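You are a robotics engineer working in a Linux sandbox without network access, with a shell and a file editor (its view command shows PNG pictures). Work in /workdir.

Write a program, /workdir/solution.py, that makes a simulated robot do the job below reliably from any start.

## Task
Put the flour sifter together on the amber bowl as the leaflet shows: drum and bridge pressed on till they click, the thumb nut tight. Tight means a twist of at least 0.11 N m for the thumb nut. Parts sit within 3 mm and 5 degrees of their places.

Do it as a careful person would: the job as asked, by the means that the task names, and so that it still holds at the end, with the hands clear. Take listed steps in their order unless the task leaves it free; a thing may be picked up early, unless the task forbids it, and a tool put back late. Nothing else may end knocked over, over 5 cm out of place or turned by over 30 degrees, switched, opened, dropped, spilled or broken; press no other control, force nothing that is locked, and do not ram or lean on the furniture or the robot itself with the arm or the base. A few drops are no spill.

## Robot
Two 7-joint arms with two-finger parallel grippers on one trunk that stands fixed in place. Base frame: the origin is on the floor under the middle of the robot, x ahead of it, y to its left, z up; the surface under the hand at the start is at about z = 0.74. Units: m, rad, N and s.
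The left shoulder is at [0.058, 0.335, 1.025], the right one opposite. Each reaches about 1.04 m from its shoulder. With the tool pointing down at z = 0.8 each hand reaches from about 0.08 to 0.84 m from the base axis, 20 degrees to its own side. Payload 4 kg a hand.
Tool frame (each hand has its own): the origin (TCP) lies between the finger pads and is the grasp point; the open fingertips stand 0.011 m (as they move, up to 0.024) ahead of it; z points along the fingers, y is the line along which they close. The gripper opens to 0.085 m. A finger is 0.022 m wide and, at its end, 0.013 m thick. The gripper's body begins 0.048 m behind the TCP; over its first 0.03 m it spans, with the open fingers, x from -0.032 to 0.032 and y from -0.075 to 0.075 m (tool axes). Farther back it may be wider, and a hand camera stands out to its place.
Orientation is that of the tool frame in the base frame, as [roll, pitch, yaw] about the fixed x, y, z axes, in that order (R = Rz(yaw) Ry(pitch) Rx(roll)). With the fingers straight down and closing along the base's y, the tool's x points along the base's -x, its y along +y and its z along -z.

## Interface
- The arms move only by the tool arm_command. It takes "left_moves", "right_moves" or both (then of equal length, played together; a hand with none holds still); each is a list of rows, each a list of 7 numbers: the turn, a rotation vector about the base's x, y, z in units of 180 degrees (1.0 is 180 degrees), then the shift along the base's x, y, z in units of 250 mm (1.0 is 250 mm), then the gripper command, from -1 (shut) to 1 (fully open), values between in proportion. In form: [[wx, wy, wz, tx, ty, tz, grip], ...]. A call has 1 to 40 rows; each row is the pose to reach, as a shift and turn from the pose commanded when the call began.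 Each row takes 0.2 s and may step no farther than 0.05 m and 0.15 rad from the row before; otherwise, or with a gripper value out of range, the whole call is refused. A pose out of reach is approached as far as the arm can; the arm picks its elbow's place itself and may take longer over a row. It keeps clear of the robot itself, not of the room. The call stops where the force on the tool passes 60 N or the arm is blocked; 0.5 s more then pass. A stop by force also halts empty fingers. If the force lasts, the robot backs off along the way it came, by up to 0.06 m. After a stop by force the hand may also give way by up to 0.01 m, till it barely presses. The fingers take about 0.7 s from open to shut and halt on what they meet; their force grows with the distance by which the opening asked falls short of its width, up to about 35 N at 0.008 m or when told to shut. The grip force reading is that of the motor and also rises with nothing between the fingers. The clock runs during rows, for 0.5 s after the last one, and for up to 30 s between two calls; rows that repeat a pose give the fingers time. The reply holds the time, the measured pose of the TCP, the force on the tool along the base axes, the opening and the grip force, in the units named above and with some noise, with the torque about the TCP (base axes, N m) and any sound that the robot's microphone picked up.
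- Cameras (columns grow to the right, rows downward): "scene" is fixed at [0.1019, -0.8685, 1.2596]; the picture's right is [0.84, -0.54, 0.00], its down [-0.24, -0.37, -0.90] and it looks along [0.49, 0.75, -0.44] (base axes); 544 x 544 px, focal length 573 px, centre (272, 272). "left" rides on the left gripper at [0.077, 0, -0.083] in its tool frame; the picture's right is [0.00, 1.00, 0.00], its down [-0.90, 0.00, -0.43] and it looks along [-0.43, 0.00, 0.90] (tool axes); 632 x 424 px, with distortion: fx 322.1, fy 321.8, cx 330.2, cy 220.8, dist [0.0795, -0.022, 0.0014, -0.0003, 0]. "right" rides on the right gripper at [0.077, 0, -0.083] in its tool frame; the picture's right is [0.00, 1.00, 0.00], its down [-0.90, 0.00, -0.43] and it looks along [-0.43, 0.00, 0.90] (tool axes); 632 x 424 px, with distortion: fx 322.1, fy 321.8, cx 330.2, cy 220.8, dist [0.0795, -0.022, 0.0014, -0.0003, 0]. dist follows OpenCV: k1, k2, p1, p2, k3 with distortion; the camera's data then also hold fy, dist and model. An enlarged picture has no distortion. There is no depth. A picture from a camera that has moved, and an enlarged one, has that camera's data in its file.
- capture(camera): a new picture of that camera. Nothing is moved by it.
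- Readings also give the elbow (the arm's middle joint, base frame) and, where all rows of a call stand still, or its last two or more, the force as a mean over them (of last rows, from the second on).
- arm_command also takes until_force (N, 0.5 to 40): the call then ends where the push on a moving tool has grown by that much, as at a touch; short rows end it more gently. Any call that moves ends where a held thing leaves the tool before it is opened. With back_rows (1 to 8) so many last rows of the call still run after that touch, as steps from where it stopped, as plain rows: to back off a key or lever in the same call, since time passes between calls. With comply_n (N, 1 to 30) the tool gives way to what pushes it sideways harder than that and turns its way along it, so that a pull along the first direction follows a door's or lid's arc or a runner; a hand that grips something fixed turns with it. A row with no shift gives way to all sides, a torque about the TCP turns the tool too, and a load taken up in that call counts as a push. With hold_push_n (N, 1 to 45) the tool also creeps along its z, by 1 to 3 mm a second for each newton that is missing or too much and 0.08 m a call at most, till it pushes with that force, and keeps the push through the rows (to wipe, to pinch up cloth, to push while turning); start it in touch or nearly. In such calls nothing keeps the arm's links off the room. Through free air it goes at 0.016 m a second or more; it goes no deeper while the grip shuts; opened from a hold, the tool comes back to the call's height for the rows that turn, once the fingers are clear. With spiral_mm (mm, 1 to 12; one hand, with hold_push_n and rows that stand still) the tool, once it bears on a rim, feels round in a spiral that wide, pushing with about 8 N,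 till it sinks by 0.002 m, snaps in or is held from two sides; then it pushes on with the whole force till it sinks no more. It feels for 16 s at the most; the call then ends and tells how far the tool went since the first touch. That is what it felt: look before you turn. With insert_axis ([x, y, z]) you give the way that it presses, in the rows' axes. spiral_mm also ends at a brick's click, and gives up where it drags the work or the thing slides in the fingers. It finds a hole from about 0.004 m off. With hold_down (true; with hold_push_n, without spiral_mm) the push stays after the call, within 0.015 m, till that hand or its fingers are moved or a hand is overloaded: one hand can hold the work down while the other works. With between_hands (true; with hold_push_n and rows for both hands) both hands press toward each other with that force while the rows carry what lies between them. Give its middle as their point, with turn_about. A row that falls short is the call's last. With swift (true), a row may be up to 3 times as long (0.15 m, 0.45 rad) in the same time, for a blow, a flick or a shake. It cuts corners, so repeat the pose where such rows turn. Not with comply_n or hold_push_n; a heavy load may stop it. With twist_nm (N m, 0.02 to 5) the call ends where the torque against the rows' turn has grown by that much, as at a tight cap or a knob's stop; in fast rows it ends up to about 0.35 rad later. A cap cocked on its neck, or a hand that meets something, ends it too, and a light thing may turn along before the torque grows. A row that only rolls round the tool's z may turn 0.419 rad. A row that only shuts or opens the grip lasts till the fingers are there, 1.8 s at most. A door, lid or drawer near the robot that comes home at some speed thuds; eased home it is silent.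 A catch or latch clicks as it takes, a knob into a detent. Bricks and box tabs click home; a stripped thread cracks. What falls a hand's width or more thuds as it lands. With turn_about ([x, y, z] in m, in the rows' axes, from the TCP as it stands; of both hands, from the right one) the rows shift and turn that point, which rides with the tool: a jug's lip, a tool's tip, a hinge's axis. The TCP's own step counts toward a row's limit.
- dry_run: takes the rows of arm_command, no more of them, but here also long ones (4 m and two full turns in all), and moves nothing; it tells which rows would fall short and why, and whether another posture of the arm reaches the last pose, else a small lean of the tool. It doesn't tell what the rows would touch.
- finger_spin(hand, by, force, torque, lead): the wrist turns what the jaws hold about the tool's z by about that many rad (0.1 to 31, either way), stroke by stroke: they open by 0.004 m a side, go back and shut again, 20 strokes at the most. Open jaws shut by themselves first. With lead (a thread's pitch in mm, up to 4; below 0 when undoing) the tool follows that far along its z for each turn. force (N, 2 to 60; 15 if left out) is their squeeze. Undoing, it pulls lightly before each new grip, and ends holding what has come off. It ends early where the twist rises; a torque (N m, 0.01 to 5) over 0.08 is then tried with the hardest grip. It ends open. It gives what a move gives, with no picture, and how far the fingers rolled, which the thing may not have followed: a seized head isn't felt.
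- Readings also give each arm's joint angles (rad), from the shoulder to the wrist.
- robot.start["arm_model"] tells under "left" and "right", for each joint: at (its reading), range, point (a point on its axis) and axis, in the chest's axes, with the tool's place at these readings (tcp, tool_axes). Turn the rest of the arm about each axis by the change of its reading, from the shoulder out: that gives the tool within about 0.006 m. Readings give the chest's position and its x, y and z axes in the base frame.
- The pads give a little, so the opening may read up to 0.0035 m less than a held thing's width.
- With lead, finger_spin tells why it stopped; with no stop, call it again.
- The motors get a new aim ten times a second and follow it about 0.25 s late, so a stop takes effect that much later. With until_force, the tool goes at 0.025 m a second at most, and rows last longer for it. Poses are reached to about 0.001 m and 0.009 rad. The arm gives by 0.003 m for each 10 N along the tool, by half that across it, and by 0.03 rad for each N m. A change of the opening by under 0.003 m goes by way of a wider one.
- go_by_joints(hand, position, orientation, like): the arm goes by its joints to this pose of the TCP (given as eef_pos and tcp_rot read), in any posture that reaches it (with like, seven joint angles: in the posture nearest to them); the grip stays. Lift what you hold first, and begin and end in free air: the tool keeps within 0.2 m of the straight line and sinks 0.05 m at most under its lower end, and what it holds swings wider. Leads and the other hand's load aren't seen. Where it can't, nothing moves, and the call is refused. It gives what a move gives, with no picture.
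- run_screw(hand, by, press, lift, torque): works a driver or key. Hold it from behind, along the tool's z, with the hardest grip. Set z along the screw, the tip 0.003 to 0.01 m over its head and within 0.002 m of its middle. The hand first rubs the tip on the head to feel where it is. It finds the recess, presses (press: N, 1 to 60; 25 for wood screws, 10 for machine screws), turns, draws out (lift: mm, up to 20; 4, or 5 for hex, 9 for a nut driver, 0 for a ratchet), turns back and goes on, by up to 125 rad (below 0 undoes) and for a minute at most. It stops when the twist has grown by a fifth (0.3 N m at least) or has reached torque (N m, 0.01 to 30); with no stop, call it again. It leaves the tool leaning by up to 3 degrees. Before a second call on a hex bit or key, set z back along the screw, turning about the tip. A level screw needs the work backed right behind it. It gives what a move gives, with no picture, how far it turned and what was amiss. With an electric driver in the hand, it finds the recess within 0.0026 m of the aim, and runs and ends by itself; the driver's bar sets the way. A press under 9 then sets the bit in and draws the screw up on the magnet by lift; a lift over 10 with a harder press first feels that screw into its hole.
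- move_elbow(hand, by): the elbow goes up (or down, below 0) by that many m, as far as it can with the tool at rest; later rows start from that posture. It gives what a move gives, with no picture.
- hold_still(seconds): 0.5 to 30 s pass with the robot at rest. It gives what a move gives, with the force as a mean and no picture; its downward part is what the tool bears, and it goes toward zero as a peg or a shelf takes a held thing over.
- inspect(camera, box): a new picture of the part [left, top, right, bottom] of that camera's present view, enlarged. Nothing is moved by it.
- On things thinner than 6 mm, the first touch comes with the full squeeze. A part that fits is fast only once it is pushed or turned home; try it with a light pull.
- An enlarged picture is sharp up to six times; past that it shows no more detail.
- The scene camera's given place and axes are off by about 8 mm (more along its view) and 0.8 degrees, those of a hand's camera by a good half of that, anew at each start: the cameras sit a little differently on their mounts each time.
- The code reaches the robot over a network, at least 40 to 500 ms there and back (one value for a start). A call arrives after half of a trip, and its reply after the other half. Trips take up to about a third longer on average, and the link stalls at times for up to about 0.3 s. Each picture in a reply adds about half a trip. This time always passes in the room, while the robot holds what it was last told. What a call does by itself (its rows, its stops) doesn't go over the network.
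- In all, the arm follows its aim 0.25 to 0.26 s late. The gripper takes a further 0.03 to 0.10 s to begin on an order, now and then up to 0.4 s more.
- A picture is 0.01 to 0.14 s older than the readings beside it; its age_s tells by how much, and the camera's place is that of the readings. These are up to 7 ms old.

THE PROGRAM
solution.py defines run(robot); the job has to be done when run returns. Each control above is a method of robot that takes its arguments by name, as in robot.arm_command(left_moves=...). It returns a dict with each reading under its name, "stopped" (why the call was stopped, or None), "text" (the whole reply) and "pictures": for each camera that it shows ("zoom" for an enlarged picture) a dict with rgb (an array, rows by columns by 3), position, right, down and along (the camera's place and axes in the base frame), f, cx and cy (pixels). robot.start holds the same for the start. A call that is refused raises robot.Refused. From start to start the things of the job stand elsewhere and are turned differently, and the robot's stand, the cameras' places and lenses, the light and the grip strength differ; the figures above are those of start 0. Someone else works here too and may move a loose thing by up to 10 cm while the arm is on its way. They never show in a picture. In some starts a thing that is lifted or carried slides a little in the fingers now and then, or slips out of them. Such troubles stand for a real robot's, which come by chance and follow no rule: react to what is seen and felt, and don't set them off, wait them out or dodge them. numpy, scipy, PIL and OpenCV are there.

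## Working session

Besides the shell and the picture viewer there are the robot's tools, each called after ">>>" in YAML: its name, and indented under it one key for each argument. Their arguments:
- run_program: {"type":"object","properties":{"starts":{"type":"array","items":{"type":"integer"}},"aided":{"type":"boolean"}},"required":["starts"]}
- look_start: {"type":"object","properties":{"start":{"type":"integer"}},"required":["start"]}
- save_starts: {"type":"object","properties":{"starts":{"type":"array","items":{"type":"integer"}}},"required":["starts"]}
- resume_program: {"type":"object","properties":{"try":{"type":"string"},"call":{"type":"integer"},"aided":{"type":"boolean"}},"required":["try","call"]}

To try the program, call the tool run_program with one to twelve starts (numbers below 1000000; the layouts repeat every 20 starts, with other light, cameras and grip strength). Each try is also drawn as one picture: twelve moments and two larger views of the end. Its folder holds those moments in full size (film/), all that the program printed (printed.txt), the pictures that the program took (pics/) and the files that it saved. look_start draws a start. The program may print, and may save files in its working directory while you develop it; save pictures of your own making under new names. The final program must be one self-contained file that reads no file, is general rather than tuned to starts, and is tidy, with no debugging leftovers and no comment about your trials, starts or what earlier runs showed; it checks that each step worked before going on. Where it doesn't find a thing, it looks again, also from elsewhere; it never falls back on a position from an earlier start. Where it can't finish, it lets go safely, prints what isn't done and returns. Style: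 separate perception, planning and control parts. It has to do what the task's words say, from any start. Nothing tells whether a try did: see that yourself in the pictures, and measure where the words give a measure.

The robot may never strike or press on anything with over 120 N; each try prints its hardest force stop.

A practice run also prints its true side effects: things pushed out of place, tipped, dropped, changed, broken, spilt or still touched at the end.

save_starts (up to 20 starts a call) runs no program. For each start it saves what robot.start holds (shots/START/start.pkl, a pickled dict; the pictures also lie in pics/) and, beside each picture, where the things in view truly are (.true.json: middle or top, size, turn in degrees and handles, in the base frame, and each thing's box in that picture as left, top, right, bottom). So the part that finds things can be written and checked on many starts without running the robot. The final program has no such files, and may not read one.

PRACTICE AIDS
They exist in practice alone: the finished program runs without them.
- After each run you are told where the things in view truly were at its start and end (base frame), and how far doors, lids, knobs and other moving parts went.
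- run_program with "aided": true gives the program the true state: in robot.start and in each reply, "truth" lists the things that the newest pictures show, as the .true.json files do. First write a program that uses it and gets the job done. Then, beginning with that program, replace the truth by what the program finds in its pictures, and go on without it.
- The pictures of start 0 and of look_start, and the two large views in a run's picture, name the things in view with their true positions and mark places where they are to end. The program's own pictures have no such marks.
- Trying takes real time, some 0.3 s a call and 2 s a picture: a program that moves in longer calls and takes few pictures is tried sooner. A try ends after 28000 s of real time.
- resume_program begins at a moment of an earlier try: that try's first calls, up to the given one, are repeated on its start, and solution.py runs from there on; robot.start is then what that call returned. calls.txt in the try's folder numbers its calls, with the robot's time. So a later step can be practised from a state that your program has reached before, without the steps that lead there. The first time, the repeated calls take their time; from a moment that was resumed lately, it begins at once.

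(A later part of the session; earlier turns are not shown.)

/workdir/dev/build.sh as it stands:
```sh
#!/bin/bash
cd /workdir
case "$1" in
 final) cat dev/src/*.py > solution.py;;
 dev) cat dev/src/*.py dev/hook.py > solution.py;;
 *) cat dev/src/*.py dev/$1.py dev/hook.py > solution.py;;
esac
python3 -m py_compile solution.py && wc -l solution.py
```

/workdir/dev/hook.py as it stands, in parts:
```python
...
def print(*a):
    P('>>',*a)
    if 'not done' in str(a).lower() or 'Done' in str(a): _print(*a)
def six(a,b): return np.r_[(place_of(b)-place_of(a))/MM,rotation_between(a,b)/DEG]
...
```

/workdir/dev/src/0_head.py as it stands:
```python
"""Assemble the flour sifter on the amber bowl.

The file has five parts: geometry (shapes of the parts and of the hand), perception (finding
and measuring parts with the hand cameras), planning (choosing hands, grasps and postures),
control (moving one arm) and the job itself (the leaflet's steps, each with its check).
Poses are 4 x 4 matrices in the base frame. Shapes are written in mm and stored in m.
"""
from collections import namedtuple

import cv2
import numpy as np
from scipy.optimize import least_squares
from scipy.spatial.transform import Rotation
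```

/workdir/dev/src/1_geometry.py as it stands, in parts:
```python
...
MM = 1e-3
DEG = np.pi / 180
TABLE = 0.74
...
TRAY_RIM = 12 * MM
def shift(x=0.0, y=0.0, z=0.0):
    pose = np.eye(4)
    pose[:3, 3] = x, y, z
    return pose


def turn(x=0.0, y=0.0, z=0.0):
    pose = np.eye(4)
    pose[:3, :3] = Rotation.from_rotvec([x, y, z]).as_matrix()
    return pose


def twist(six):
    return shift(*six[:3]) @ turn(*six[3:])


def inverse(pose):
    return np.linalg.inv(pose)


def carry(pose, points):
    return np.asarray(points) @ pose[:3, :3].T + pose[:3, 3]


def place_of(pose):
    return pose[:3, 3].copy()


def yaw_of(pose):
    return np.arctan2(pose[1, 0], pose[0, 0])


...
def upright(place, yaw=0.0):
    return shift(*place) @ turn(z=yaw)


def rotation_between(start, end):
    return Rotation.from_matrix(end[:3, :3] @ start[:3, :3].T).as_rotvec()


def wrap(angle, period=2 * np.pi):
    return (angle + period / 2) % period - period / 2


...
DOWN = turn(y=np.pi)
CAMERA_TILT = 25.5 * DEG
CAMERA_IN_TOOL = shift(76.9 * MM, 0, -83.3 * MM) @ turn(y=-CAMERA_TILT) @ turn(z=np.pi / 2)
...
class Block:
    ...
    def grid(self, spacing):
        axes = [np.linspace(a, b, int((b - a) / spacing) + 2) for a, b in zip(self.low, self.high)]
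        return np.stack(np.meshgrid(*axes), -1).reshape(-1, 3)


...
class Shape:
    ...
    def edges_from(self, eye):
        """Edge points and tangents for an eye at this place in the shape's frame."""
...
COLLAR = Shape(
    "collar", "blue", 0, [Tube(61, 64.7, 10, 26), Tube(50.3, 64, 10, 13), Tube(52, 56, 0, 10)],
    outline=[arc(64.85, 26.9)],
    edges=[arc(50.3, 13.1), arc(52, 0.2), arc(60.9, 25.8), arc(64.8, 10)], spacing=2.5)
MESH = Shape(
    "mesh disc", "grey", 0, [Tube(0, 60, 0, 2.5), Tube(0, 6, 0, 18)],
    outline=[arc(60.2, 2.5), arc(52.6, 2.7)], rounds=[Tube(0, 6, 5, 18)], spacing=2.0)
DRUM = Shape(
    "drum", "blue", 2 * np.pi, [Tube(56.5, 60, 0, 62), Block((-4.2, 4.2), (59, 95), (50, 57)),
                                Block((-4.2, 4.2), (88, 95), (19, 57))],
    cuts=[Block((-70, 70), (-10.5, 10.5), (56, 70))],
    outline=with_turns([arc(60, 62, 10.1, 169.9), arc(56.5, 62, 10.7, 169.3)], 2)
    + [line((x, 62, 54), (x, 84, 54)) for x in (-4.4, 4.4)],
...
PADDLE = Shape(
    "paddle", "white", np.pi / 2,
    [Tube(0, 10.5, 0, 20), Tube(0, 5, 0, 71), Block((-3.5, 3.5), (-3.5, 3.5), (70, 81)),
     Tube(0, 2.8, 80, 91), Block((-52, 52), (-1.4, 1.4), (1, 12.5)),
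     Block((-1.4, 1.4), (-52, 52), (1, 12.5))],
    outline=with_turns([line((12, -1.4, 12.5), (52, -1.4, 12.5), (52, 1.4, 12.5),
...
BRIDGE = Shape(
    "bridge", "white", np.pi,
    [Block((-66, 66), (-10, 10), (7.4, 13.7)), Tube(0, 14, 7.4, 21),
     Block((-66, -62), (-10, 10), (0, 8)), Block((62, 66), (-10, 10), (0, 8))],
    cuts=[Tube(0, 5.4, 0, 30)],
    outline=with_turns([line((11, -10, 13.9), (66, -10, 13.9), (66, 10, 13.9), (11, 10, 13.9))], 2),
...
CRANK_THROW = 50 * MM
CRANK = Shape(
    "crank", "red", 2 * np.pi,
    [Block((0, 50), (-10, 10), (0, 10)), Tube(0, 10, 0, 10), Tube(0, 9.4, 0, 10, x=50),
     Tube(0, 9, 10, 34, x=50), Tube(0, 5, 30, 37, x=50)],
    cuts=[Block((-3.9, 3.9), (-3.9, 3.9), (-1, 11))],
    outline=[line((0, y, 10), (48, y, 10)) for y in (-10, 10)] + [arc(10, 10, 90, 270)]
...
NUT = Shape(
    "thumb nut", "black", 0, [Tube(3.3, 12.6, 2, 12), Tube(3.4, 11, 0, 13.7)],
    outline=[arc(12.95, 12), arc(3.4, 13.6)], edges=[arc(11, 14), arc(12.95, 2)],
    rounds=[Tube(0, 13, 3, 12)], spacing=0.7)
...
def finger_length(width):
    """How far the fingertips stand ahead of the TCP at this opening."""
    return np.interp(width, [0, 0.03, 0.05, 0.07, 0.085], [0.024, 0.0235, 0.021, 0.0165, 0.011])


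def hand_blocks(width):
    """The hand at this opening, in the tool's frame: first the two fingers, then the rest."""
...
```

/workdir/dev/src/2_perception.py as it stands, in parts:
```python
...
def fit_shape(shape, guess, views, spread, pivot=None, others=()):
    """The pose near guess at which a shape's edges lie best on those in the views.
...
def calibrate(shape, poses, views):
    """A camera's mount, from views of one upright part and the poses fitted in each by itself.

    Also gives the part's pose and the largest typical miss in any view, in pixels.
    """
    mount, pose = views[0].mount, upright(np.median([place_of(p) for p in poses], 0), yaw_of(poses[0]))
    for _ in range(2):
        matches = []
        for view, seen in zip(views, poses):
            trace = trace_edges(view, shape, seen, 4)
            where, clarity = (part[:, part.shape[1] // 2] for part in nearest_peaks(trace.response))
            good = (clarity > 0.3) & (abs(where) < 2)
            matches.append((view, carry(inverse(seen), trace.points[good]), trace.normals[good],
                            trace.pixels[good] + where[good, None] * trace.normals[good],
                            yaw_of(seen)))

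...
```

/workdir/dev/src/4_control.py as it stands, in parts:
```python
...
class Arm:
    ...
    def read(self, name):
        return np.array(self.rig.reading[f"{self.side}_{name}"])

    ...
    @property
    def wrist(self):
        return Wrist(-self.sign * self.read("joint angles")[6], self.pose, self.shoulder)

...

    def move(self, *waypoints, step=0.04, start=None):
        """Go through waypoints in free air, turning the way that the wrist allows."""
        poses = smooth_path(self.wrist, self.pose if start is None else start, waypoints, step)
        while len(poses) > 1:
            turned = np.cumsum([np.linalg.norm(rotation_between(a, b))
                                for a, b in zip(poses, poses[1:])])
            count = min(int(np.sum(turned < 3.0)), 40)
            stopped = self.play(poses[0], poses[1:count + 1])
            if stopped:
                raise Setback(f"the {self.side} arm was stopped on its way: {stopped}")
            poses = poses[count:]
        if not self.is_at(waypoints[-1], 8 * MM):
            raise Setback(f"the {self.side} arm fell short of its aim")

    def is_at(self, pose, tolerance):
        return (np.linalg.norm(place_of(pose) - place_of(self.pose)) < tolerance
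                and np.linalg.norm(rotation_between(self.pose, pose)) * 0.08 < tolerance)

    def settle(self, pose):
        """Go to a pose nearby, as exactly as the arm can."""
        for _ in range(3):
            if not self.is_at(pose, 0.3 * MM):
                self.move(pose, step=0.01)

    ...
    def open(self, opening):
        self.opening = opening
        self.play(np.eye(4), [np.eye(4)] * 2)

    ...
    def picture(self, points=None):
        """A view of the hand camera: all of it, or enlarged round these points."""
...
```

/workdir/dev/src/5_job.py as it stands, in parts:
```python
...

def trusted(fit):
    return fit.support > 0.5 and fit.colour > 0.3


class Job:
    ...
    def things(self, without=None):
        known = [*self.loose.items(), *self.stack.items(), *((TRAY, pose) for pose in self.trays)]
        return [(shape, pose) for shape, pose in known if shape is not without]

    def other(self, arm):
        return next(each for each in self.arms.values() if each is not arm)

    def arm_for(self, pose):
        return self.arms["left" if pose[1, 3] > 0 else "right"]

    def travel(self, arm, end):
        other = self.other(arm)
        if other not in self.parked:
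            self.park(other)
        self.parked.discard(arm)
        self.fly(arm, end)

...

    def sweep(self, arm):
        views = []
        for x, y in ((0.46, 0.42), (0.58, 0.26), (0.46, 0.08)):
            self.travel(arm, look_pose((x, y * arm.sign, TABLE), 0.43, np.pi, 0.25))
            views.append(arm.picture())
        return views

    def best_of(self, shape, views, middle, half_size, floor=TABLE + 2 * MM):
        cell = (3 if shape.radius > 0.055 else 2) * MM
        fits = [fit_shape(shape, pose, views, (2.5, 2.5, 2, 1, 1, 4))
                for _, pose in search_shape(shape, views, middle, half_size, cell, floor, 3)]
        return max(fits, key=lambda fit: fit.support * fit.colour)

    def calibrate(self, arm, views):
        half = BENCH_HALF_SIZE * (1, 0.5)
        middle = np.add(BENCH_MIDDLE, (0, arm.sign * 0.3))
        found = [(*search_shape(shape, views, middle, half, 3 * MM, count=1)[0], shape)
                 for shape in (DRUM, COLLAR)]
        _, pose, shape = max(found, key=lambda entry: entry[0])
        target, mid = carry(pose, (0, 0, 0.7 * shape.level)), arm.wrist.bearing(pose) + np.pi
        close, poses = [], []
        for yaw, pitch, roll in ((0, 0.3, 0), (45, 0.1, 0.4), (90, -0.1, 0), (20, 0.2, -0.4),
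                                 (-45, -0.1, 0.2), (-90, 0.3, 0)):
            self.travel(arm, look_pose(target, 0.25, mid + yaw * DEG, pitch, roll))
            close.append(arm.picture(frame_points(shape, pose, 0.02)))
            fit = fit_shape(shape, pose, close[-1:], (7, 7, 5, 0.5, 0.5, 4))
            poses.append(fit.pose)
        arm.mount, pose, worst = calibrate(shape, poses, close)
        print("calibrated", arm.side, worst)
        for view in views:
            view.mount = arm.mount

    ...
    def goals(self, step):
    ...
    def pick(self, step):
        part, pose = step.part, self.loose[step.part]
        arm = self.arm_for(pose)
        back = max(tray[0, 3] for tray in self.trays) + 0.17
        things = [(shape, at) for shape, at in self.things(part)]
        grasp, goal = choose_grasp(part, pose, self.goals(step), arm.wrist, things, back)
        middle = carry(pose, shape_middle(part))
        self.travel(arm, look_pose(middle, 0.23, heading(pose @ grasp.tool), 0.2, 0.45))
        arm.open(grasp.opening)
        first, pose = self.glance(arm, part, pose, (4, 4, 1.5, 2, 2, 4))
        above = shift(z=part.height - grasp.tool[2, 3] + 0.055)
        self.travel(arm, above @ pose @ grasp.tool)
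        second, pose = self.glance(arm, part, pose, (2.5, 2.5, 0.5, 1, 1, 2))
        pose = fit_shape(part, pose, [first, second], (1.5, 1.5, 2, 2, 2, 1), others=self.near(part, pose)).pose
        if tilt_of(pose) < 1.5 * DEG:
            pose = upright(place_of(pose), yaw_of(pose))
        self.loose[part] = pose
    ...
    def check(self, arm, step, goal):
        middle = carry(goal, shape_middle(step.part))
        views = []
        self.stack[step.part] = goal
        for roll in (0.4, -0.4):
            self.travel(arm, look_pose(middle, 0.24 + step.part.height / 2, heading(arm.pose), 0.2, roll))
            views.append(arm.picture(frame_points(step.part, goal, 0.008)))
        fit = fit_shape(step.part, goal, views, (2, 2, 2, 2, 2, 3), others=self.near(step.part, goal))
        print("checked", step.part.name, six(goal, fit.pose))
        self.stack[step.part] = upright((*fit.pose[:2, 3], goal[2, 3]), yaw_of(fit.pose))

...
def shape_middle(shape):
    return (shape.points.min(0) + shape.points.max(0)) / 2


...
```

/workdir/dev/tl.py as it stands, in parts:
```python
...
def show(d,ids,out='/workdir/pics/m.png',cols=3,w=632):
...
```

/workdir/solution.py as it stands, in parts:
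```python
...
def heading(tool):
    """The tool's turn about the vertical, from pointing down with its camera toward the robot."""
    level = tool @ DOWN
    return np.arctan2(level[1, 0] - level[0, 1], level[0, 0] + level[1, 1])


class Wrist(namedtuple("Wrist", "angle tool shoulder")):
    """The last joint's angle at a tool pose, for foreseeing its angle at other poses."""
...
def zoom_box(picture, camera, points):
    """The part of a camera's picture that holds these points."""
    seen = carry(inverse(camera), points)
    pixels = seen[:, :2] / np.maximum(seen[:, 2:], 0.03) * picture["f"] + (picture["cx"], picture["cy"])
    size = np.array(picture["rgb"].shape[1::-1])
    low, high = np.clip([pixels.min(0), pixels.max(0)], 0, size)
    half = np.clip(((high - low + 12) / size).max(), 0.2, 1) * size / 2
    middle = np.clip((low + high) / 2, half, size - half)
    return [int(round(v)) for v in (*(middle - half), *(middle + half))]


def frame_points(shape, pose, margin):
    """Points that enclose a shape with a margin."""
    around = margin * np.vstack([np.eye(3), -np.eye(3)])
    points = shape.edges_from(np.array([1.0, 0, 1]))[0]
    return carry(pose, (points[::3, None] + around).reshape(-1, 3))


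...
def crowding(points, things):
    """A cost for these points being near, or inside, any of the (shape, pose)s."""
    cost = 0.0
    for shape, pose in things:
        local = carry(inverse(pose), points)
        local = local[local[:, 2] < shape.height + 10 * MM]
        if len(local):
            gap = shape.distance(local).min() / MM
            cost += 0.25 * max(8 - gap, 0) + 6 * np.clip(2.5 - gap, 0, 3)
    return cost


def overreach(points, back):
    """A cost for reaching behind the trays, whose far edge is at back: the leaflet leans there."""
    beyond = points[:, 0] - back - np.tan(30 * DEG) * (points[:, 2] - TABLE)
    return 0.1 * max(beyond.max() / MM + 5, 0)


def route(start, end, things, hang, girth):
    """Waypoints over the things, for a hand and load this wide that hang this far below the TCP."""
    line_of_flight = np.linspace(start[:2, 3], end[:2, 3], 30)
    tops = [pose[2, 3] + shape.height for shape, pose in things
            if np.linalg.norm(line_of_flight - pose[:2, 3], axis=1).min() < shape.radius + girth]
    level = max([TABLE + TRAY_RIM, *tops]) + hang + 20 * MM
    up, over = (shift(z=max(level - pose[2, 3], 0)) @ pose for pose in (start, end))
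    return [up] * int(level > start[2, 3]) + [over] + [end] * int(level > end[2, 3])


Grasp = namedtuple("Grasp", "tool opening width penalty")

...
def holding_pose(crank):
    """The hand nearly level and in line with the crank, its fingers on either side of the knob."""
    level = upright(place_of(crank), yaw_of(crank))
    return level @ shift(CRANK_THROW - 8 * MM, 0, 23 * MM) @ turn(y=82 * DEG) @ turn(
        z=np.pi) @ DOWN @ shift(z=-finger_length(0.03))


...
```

```bash
cd /workdir/dev; cat > src/3_planning.py <<'E'
# ======================================================================================
# Planning
# ======================================================================================

UPPER_ARM, FOREARM, WRIST_TO_TCP = 0.4208, 0.3143, 0.31


def heading(tool):
    """The tool's turn about the vertical, from pointing down with its camera toward the robot."""
    level = tool @ DOWN
    return np.arctan2(level[1, 0] - level[0, 1], level[0, 0] + level[1, 1])


class Posture:
    """An arm with its tool at a pose and its elbow up.

    roll is the last joint's angle, from where the camera faces away from the elbow; it cannot
    pass a half turn. strain is a cost for being near the end of any joint's range.
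    """

    def __init__(self, shoulder, tool, roll=None):
        self.shoulder, self.tool = shoulder, tool
        reach = carry(tool, (0, 0, -WRIST_TO_TCP)) - shoulder
        span = np.linalg.norm(reach)
        ahead = reach / span
        upward = (0, 0, 1) - ahead[2] * ahead
        along = (UPPER_ARM ** 2 - FOREARM ** 2 + span ** 2) / (2 * span)
        elbow = along * ahead + upward / np.linalg.norm(upward) * np.sqrt(
            max(UPPER_ARM ** 2 - along ** 2, 0))
        x, y, z = (reach - elbow) @ tool[:3, :3]
        bend = np.arctan2(np.hypot(x, y), z)
        self.bearing = np.arctan2(reach[1], reach[0])
        self.roll = np.arctan2(y, x) if roll is None else roll
        self.strain = (100 * max(0.275 - span, span - 0.71, 0)
                       + 1500 * max(0.25 - span, span - 0.727, 0)
                       + 20 * max(bend - 1.9, 0.35 - bend, 0) + 3 * max(abs(self.roll) - 2.4, 0))

    def at(self, tool):
        return Posture(self.shoulder, tool)

    def turn_to(self, other):
        """The turn about the vertical that leads to another posture."""
        expected = other.roll - self.roll + other.bearing - self.bearing
        return expected + wrap(heading(other.tool) - heading(self.tool) - expected)

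    def effort(self, *tools):
        """A cost for visiting these poses in turn."""
        postures = [self, *map(self.at, tools)]
        return sum(0.2 * abs(a.turn_to(b)) + b.strain for a, b in zip(postures, postures[1:]))


def smooth_path(posture, waypoints, step):
    """Poses through the waypoints, close enough together to be one row each."""
    poses = [posture.tool]
    for end in waypoints:
        start, angle = poses[-1], posture.turn_to(posture.at(end))
        offset = place_of(end) - place_of(start)
        if np.linalg.norm(offset[:2]) < 0.03 and abs(wrap(angle)) < 0.3:
            angle = wrap(angle)
        else:
            posture = posture.at(end)
        lean = rotation_between(start, turn(z=-angle) @ end)
        rows = max(np.linalg.norm(offset) / step, (abs(angle) + np.linalg.norm(lean)) / 0.145)
        speeds = np.r_[0.5, np.ones(max(int(np.ceil(rows)) - 1, 0)), 0.5]
        for share in np.cumsum(speeds) / speeds.sum():
            pose = turn(z=share * angle) @ turn(*(share * lean)) @ start
            pose[:3, 3] = place_of(start) + share * offset
            poses.append(pose)
    return poses


def hand_points(opening):
    blocks = hand_blocks(opening)
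    return np.vstack([block.grid((4 if k < 2 else 9) * MM) for k, block in enumerate(blocks)])


def crowding(points, things):
    """A cost for these points being near, or inside, any of the (shape, pose)s."""
    cost = 0.0
    for shape, pose in things:
        local = carry(inverse(pose), points[points[:, 2] < pose[2, 3] + shape.height + 0.02])
        if len(local):
            gap = shape.distance(local).min() / MM
            cost += 0.25 * max(8 - gap, 0) + 6 * np.clip(2.5 - gap, 0, 3)
    return cost


def overreach(points, back):
    """A cost for reaching behind the trays, whose far edge is at back: the leaflet leans there."""
    beyond = points[:, 0] - back - np.tan(30 * DEG) * (points[:, 2] - TABLE)
    return 0.1 * max(beyond.max() / MM + 5, 0)


def skyline(things, places, girth):
    """The height of the tallest thing within girth of any of these places."""
    tops = [pose[2, 3] + shape.height for shape, pose in things
            if np.linalg.norm(places[:, :2] - pose[:2, 3], axis=1).min() < shape.radius + girth]
    return max([TABLE + TRAY_RIM, *tops])


def route(start, end, things, hang, girth):
    """Waypoints over the things, for a hand and load this wide that hang this far below the TCP."""
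    level = skyline(things, np.linspace(start[:3, 3], end[:3, 3], 30), girth) + hang + 15 * MM
    up, over = (shift(z=max(level - pose[2, 3], 0)) @ pose for pose in (start, end))
    return [up] * int(level > start[2, 3]) + [over] + [end] * int(level > end[2, 3])


def look_pose(target, distance, yaw, swing=(0, 0, 0)):
    """A tool pose with the camera straight over the target, then swung about it."""
    tool = turn(*swing) @ turn(z=yaw) @ turn(y=CAMERA_TILT - 0.12) @ DOWN
    spot = carry(CAMERA_IN_TOOL @ turn(x=0.12), (0, 0, distance))
    return shift(*(np.asarray(target) - carry(tool, spot))) @ tool


def choose_view(posture, things, target, distance, yaw, sideways=0.0, outward=0.0, aside=0.0):
    """The look pose nearest to the one wished for that the arm reaches and that is in free air.

    sideways and outward: the camera's swing to the left and away, as seen from the shoulder.
    aside: how far the target is to lie off the picture's middle.
    """
    frame = turn(z=np.arctan2(*(target - posture.shoulder)[1::-1]))
    options = []
    for more, swing, spin in product((0, 0.04, 0.08, 0.12), np.arange(-7, 5) / 10, (0, -0.6, 0.6)):
        tool = look_pose(target, distance + more, yaw + spin,
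                         carry(frame, (-sideways, outward + swing, 0))) @ shift(y=aside)
        low = skyline(things, tool[None, :3, 3], 0.11) + 0.05 - tool[2, 3]
        options.append((posture.at(tool).strain + 1000 * max(low, 0)
                        + 5 * more + abs(swing) + abs(spin), tool))
    return min(options, key=lambda option: option[0])[1]


def zoom_box(picture, camera, points):
    """The part of a camera's picture that holds these points."""
    seen = carry(inverse(camera), points)
    pixels = seen[:, :2] / np.maximum(seen[:, 2:], 0.03) * picture["f"] + (picture["cx"], picture["cy"])
    size = np.array(picture["rgb"].shape[1::-1])
    low, high = np.clip([pixels.min(0), pixels.max(0)], 0, size)
    half = np.clip(((high - low + 12) / size).max(), 0.2, 1) * size / 2
    middle = np.clip((low + high) / 2, half, size - half)
    return [int(round(v)) for v in (*(middle - half), *(middle + half))]


def frame_points(shape, pose, margin):
    """Points that enclose a shape with a margin."""
    around = margin * np.vstack([np.eye(3), -np.eye(3)])
    points = shape.edges_from(np.array([1.0, 0, 1]))[0]
    return carry(pose, (points[::3, None] + around).reshape(-1, 3))


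Grasp = namedtuple("Grasp", "tool opening width penalty")


def pinch(x, tip, yaw, width, gap=9, penalty=0.0, leans=(0,)):
    """Grasps from above of a thickness at x, with the fingertips this high (mm and degrees)."""
    return [Grasp(shift(x * MM, 0, (tip + 11 * abs(np.sin(lean * DEG))) * MM) @ turn(z=yaw * DEG)
                  @ turn(y=lean * DEG) @ DOWN @ shift(z=-finger_length(width * MM)),
                  (width + 2 * gap) * MM, width * MM, penalty + abs(lean) / 8) for lean in leans]


def turned(grasps, angles):
    return [grasp._replace(tool=turn(z=angle * DEG) @ grasp.tool)
            for grasp in grasps for angle in angles]


ALL_ROUND = range(0, 360, 15)
LEANS = 0, -14, 14
GRASPS = {
    COLLAR: turned(pinch(62.8, 15.5, -90, 4.5) + pinch(62.8, 15.5, 90, 4.5), ALL_ROUND),
    MESH: turned(pinch(0, 5, 0, 12, leans=LEANS), range(0, 360, 30)),
    DRUM: turned(pinch(58.2, 40, -90, 4.5) + pinch(58.2, 40, 90, 4.5),
                 [35, 50, 130, 145, *range(210, 331, 15)]),
    PADDLE: turned(pinch(0, 48, 0, 10, leans=LEANS), range(45, 360, 90))
    + turned(pinch(0, 48, 0, 10, penalty=0.6, leans=LEANS), range(0, 360, 90)),
    BRIDGE: turned(pinch(0, 8, 0, 28, leans=LEANS) + pinch(0, 14, 0, 28, penalty=2), (0, 180)),
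    CRANK: pinch(22, 2, 0, 20, gap=7, leans=LEANS)
    + pinch(22, 2, 180, 20, gap=7, penalty=0.7, leans=LEANS)
    + [pinch(50, 14, yaw, 18, penalty=3 - np.cos(yaw * DEG))[0] for yaw in ALL_ROUND],
    NUT: turned(pinch(0, 2.5, 0, 26, gap=6) + pinch(0, 9, 0, 26, gap=6, penalty=6), ALL_ROUND),
}


def choose_grasp(part, pose, goals, hover, posture, things, back):
    """The cost, grasp and goal that leave the most room and suit the arm best.

    hover: how far above its goal the part is brought first.
    """
    options = []
    for grasp in GRASPS[part]:
        tool = pose @ grasp.tool
        efforts = [posture.effort(tool, shift(z=hover) @ goal @ grasp.tool) for goal in goals]
        goal, cost = goals[np.argmin(efforts)], grasp.penalty + min(efforts)
        hand = np.vstack([hand_points(grasp.opening), hand_points(grasp.width)[:600]])
        for points in (carry(tool, hand), carry(goal @ grasp.tool, hand)):
            cost += crowding(points, things) + overreach(points, back)
        options.append((cost, grasp, goal))
    return min(options, key=lambda option: option[0])


def holding_pose(crank):
    """The hand nearly level and in line with the crank, its fingers on either side of the knob."""
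    level = upright(place_of(crank), yaw_of(crank))
    return level @ shift(CRANK_THROW - 8 * MM, 0, 23 * MM) @ turn(y=82 * DEG) @ turn(
        z=np.pi) @ DOWN @ shift(z=-finger_length(0.03))


E
python3 - <<'E'
import re
s=open('src/0_head.py').read()
s=s.replace("from collections import namedtuple\n","from collections import namedtuple\nfrom itertools import product\n")
open('src/0_head.py','w').write(s)
s=open('src/2_perception.py').read()
i=s.index('def calibrate(')
s=s[:i]+'''def solve_mount(sightings):
    """A camera's mount, from (view, pose) sightings of one point that stands still.

    Also gives the largest miss, as a multiple of what is usual.
    """
    seen = [carry(inverse(view.camera), point) for view, point in sightings]
    usual = np.array([0.4, 0.4, 0.8]) * MM

    def misses(x):
        return np.concatenate([(carry(inverse(view.stated @ twist(x[:6])), x[6:]) - point) / usual
                               for (view, _), point in zip(sightings, seen)]
                              + [x[:3] / (4 * MM), x[3:6] / (0.5 * DEG)])

    x = least_squares(misses, np.r_[np.zeros(6), sightings[0][1]], loss="soft_l1", x_scale=MM).x
    return twist(x[:6]), x[6:], abs(misses(x)).max()


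'''
open('src/2_perception.py','w').write(s)
s=open('src/4_control.py').read()
s=s.replace('''    def wrist(self):
        return Wrist(-self.sign * self.read("joint angles")[6], self.pose, self.shoulder)''','''    def posture(self):
        return Posture(self.shoulder, self.pose, -self.sign * self.read("joint angles")[6])''')
s=s.replace("def move(self, *waypoints, step=0.04, start=None):","def move(self, *waypoints, step=0.04):")
s=s.replace("smooth_path(self.wrist, self.pose if start is None else start, waypoints, step)","smooth_path(self.posture, waypoints, step)")
s=s.replace('''        for _ in range(3):
            if not self.is_at(pose, 0.3 * MM):''','''        for _ in range(2):
            if not self.is_at(pose, 0.6 * MM):''')
open('src/4_control.py','w').write(s)

s=open('src/5_job.py').read()
a=s.index('    def sweep(self, arm):'); b=s.index('    def best_of(')
s=s[:a]+'''    def look(self, arm, target, *wish, **more):
        self.travel(arm, choose_view(arm.posture, self.things(), np.asarray(target), *wish, **more))

    def sweep(self, arm):
        views = []
        for y, sideways, outward in ((0.42, 0.5, -0.1), (0.36, 0, 0.3), (0.28, -0.6, 0), (0.05, 0.3, 0.2)):
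            self.look(arm, (0.48, y * arm.sign, TABLE), 0.44, np.pi, sideways * arm.sign, outward)
            views.append(arm.picture())
        return views

'''+s[b:]
a=s.index('        target, mid = carry'); b=s.index('        for view in views:\n            view.mount')
s=s[:a]+'''        middle = 0, 0, 0.7 * shape.level
        facing = np.arctan2(*(place_of(pose) - arm.shoulder)[1::-1]) + np.pi
        sightings = []
        for distance, yaw, sideways, outward, aside in CALIBRATION_VIEWS:
            self.look(arm, carry(pose, middle), distance, facing + yaw * DEG, sideways, outward, aside)
            view = arm.picture(frame_points(shape, pose, 0.02))
            fit = fit_shape(shape, pose, [view], (7, 7, 5, 0.7, 0.7, 4))
            sightings.append((view, carry(fit.pose, middle)))
        arm.mount, point, worst = solve_mount(sightings)
        print("calibrated", arm.side, worst, six(np.eye(4), arm.mount), (point - middle) * 1e3)
'''+s[b:]
s=s.replace('''def trusted(fit):''','''CALIBRATION_VIEWS = [(0.42, 0, 0, 0.1, 0), (0.22, 100, 0.45, 0, 0), (0.34, 100, 0, 0, 0.14),
                     (0.25, 0, 0.45, 0, 0.11), (0.25, 0, -0.45, 0, -0.11),
                     (0.34, -100, 0, 0, -0.14), (0.22, -100, -0.45, 0, 0)]


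def trusted(fit):''')
s=s.replace('''        arm = self.arm_for(pose)
        back''','''        back''')
s=s.replace('''        grasp, goal = choose_grasp(part, pose, self.goals(step), arm.wrist, things, back)
        middle = carry(pose, shape_middle(part))
        self.travel(arm, look_pose(middle, 0.23, heading(pose @ grasp.tool), 0.2, 0.45))
''','''        goals = self.goals(step)
        hover = skyline(self.stack.items(), goals[0][None, :3, 3], 0) + 0.018 - goals[0][2, 3]
        (cost, grasp, goal), arm = min(
            ((choose_grasp(part, pose, goals, hover, arm.posture, things, back), arm)
             for arm in self.arms.values()), key=lambda entry: entry[0][0] + 5 * np.linalg.norm(entry[1].shoulder - place_of(pose)))
        print("grasp", part.name, arm.side, cost, six(DOWN, grasp.tool))
        camera_side = np.cross(place_of(pose) - arm.shoulder, (pose @ grasp.tool)[:3, 0])[2]
        self.look(arm, carry(pose, shape_middle(part)), 0.22, heading(pose @ grasp.tool),
                  -np.copysign(0.45, camera_side))
''')
s=s.replace('''            self.travel(arm, look_pose(middle, 0.24 + step.part.height / 2, heading(arm.pose), 0.2, roll))
''','''            self.look(arm, middle, 0.22 + step.part.height / 2, heading(arm.pose), roll)
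''')
open('src/5_job.py','w').write(s)
E
cat > e7.py <<'E'
def run(robot):
    job=Job(robot)
    for arm in job.arms.values():
        job.calibrate(arm,job.sweep(arm))
E
./build.sh e7
```

```text
1192 solution.py
```

>>> run_program:
  starts: [22]
  aided: true

```text
start 22: the program ran to its end; ended at 98 s after 48 calls; force stops 0; side effects: none; picture: runs/011_start22/film.png
truly, at the start (base frame, m): amber bowl middle [0.429, -0.078, 0.77], turned 112.0 degrees; sifter collar middle [0.376, 0.181, 0.757], turned -89.0 degrees; mesh disc middle [0.54, 0.2, 0.754], turned 17.0 degrees; sifter paddle middle [0.527, -0.312, 0.79], turned 57.0 degrees; sifter crank middle [0.4, -0.345, 0.762], turned 140.0 degrees; sifter drum middle [0.337, -0.459, 0.775], turned 87.0 degrees; sifter bridge middle [0.536, 0.306, 0.755], turned -176.0 degrees; thumb nut middle [0.602, -0.507, 0.751], turned -96.0 degrees; mesh tray middle [0.454, 0.222, 0.746], turned -89.0 degrees; drum tray middle [0.46, -0.395, 0.746], turned -90.0 degrees; sifter leaflet middle [0.747, -0.04, 0.873], turned -89.0 degrees
truly, at the end (base frame, m): amber bowl middle [0.429, -0.078, 0.77], turned 112.0 degrees; sifter collar middle [0.376, 0.181, 0.757], turned -89.0 degrees; mesh disc middle [0.54, 0.2, 0.754], turned 17.0 degrees; sifter paddle middle [0.527, -0.312, 0.79], turned 57.0 degrees; sifter crank middle [0.4, -0.345, 0.762], turned 140.0 degrees; sifter drum middle [0.337, -0.459, 0.775], turned 87.0 degrees; sifter bridge middle [0.536, 0.306, 0.755], turned -176.0 degrees; thumb nut middle [0.602, -0.507, 0.751], turned -96.0 degrees; drum tray middle [0.46, -0.395, 0.746], turned -90.0 degrees; mesh tray middle [0.454, 0.222, 0.746], turned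 -89.0 degrees
```

```bash
cd /workdir; cut -c1-200 runs/011_start22/out.txt | sed 's/arm_co //;s/err\[.*//' | grep -v '^  c.*[0-9] $'; grep -o 'q7 .*' runs/011_start22/out.txt | cut -c4-9 | tr '\n' ' '; python3 - <<'E'
exec(open('/workdir/dev/tl.py').read())
show('/workdir/runs/011_start22',['v1','v2','v3','v4','v12','v13','v14','v15'],cols=4,w=480)
E
```

```text
    fit#0 collar v[5] at[372.9 175.7 742. ] yaw-0.0 tilt0.7 d[-3.1  1.7 -0.  -0.6  0.2  0. ] sup0.97 col0.97 
    fit#1 collar v[6] at[380.1 179.5 743.2] yaw-0.0 tilt0.8 d[ 4.1  5.5  1.2  0.1 -0.8  0. ] sup0.97 col0.92 
    fit#2 collar v[7] at[380.8 179.9 741.2] yaw0.0 tilt1.0 d[ 4.8  5.9 -0.8 -0.1 -1.   0. ] sup0.98 col0.87 
    fit#3 collar v[8] at[373.8 177.6 743.4] yaw-0.0 tilt1.2 d[-2.2  3.6  1.4 -0.3  1.1  0. ] sup1.00 col0.91 
    fit#4 collar v[9] at[373.5 177.1 741.9] yaw-0.0 tilt0.8 d[-2.5  3.1 -0.1 -0.2  0.7  0. ] sup0.98 col0.94 
    fit#5 collar v[10] at[371.3 185.2 744.2] yaw0.0 tilt0.3 d[-4.7 11.2  2.2  0.3  0.2  0. ] sup0.98 col0.88 
    fit#6 collar v[11] at[372.7 184.1 743.9] yaw0.0 tilt0.6 d[-3.3 10.1  1.9  0.4  0.5  0. ] sup0.98 col0.95 
>> calibrated left 1.5117637393256833 [-1.79 -0.97 -0.   -0.14 -0.59 -0.11] [375.96 181.38 742.7 ]
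    fit#7 drum v[16] at[ 352.1 -453.   741.1] yaw87.5 tilt0.6 d[ 0.1  6.  -0.9  0.5  0.4  0.3] sup0.95 col0.78 
    fit#8 drum v[17] at[ 351.4 -464.6  742.8] yaw87.4 tilt0.6 d[-0.6 -5.6  0.8 -0.5  0.2  0.2] sup0.89 col0.88 
    fit#9 drum v[18] at[ 350.1 -465.2  740. ] yaw87.5 tilt0.6 d[-1.9 -6.2 -2.  -0.2  0.6  0.3] sup0.93 col0.77 
    fit#10 drum v[19] at[ 351.4 -455.3  739.6] yaw87.2 tilt0.7 d[-0.6  3.7 -2.4  0.4  0.5 -0. ] sup0.94 col0.80 
    fit#11 drum v[20] at[ 354.6 -453.4  742.3] yaw87.6 tilt0.2 d[2.6 5.6 0.3 0.2 0.1 0.3] sup0.95 col0.80 
    fit#12 drum v[21] at[ 361.2 -457.6  739.8] yaw87.6 tilt0.7 d[ 9.2  1.4 -2.2  0.7 -0.1  0.4] sup0.85 col0.72 
    fit#13 drum v[22] at[ 362.2 -456.3  742.8] yaw87.5 tilt0.8 d[10.2  2.7  0.8  0.4 -0.7  0.2] sup0.87 col0.85 
>> calibrated right 1.1530574412453587 [ 2.72 -2.66 -3.89  0.33  0.12  0.54] [ 356.05 -459.5   743.94]
0.67  0.53  1.48  1.41  0.08  -1.22  -0.47  0.07  -1.57  -2.04  1.01  -1.05  1.71  1.20  0.55  1.30  -0.02  -1.30  -0.59  0.09  1.43  1.96  0.02  0.96  -1.23  -0.71  
```

View /workdir/pics/m.png

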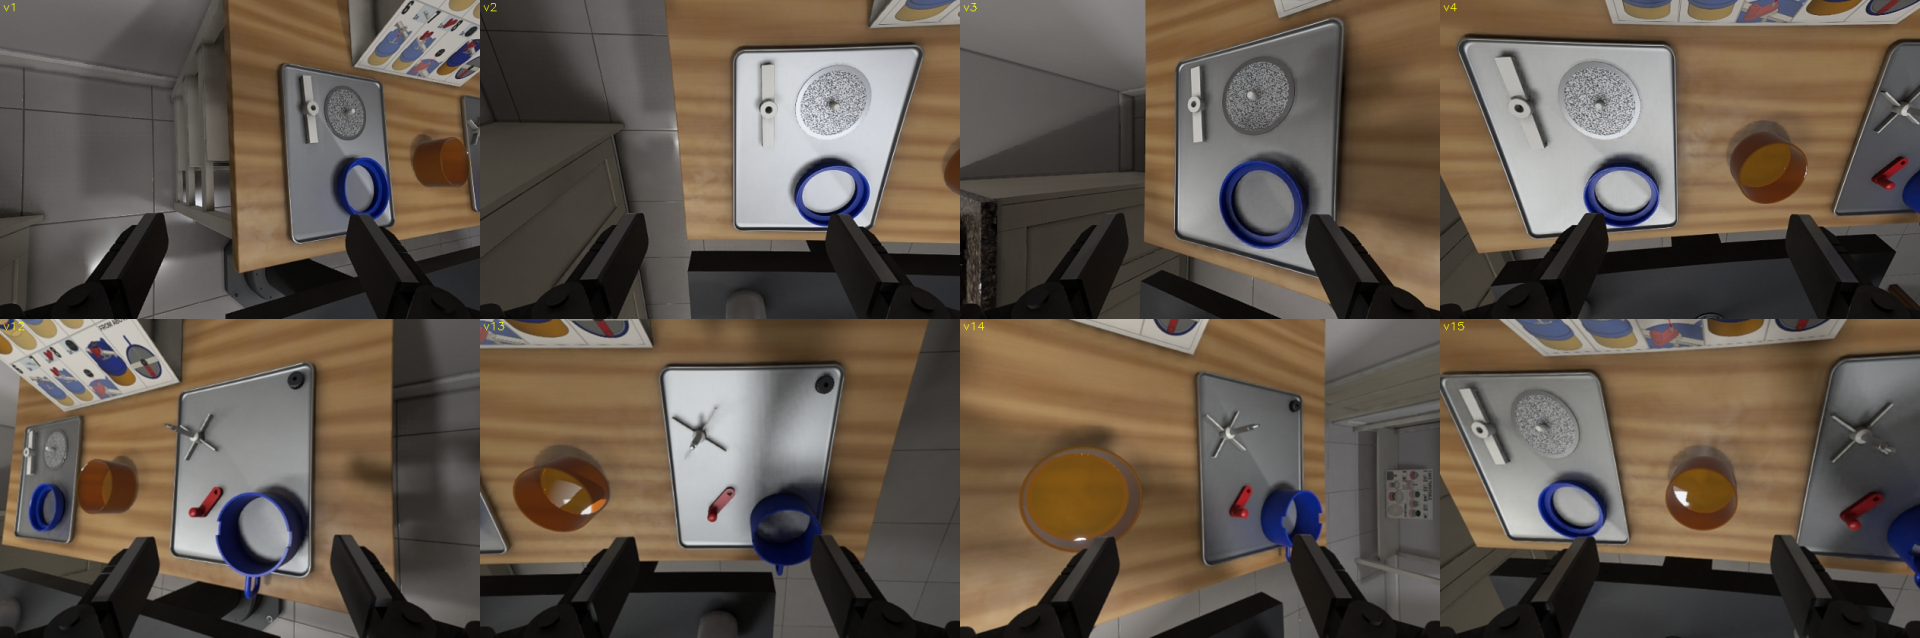

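```bash
cd /workdir/dev; sed -i 's/((0.42, 0.5, -0.1), (0.36, 0, 0.3), (0.28, -0.6, 0), (0.05, 0.3, 0.2))/((0.36, 0.35, -0.25), (0.36, 0, 0.25), (0.3, -0.6, 0), (0.03, 0.3, 0.1))/' src/5_job.py; ./build.sh e7
```

```text
1192 solution.py
```

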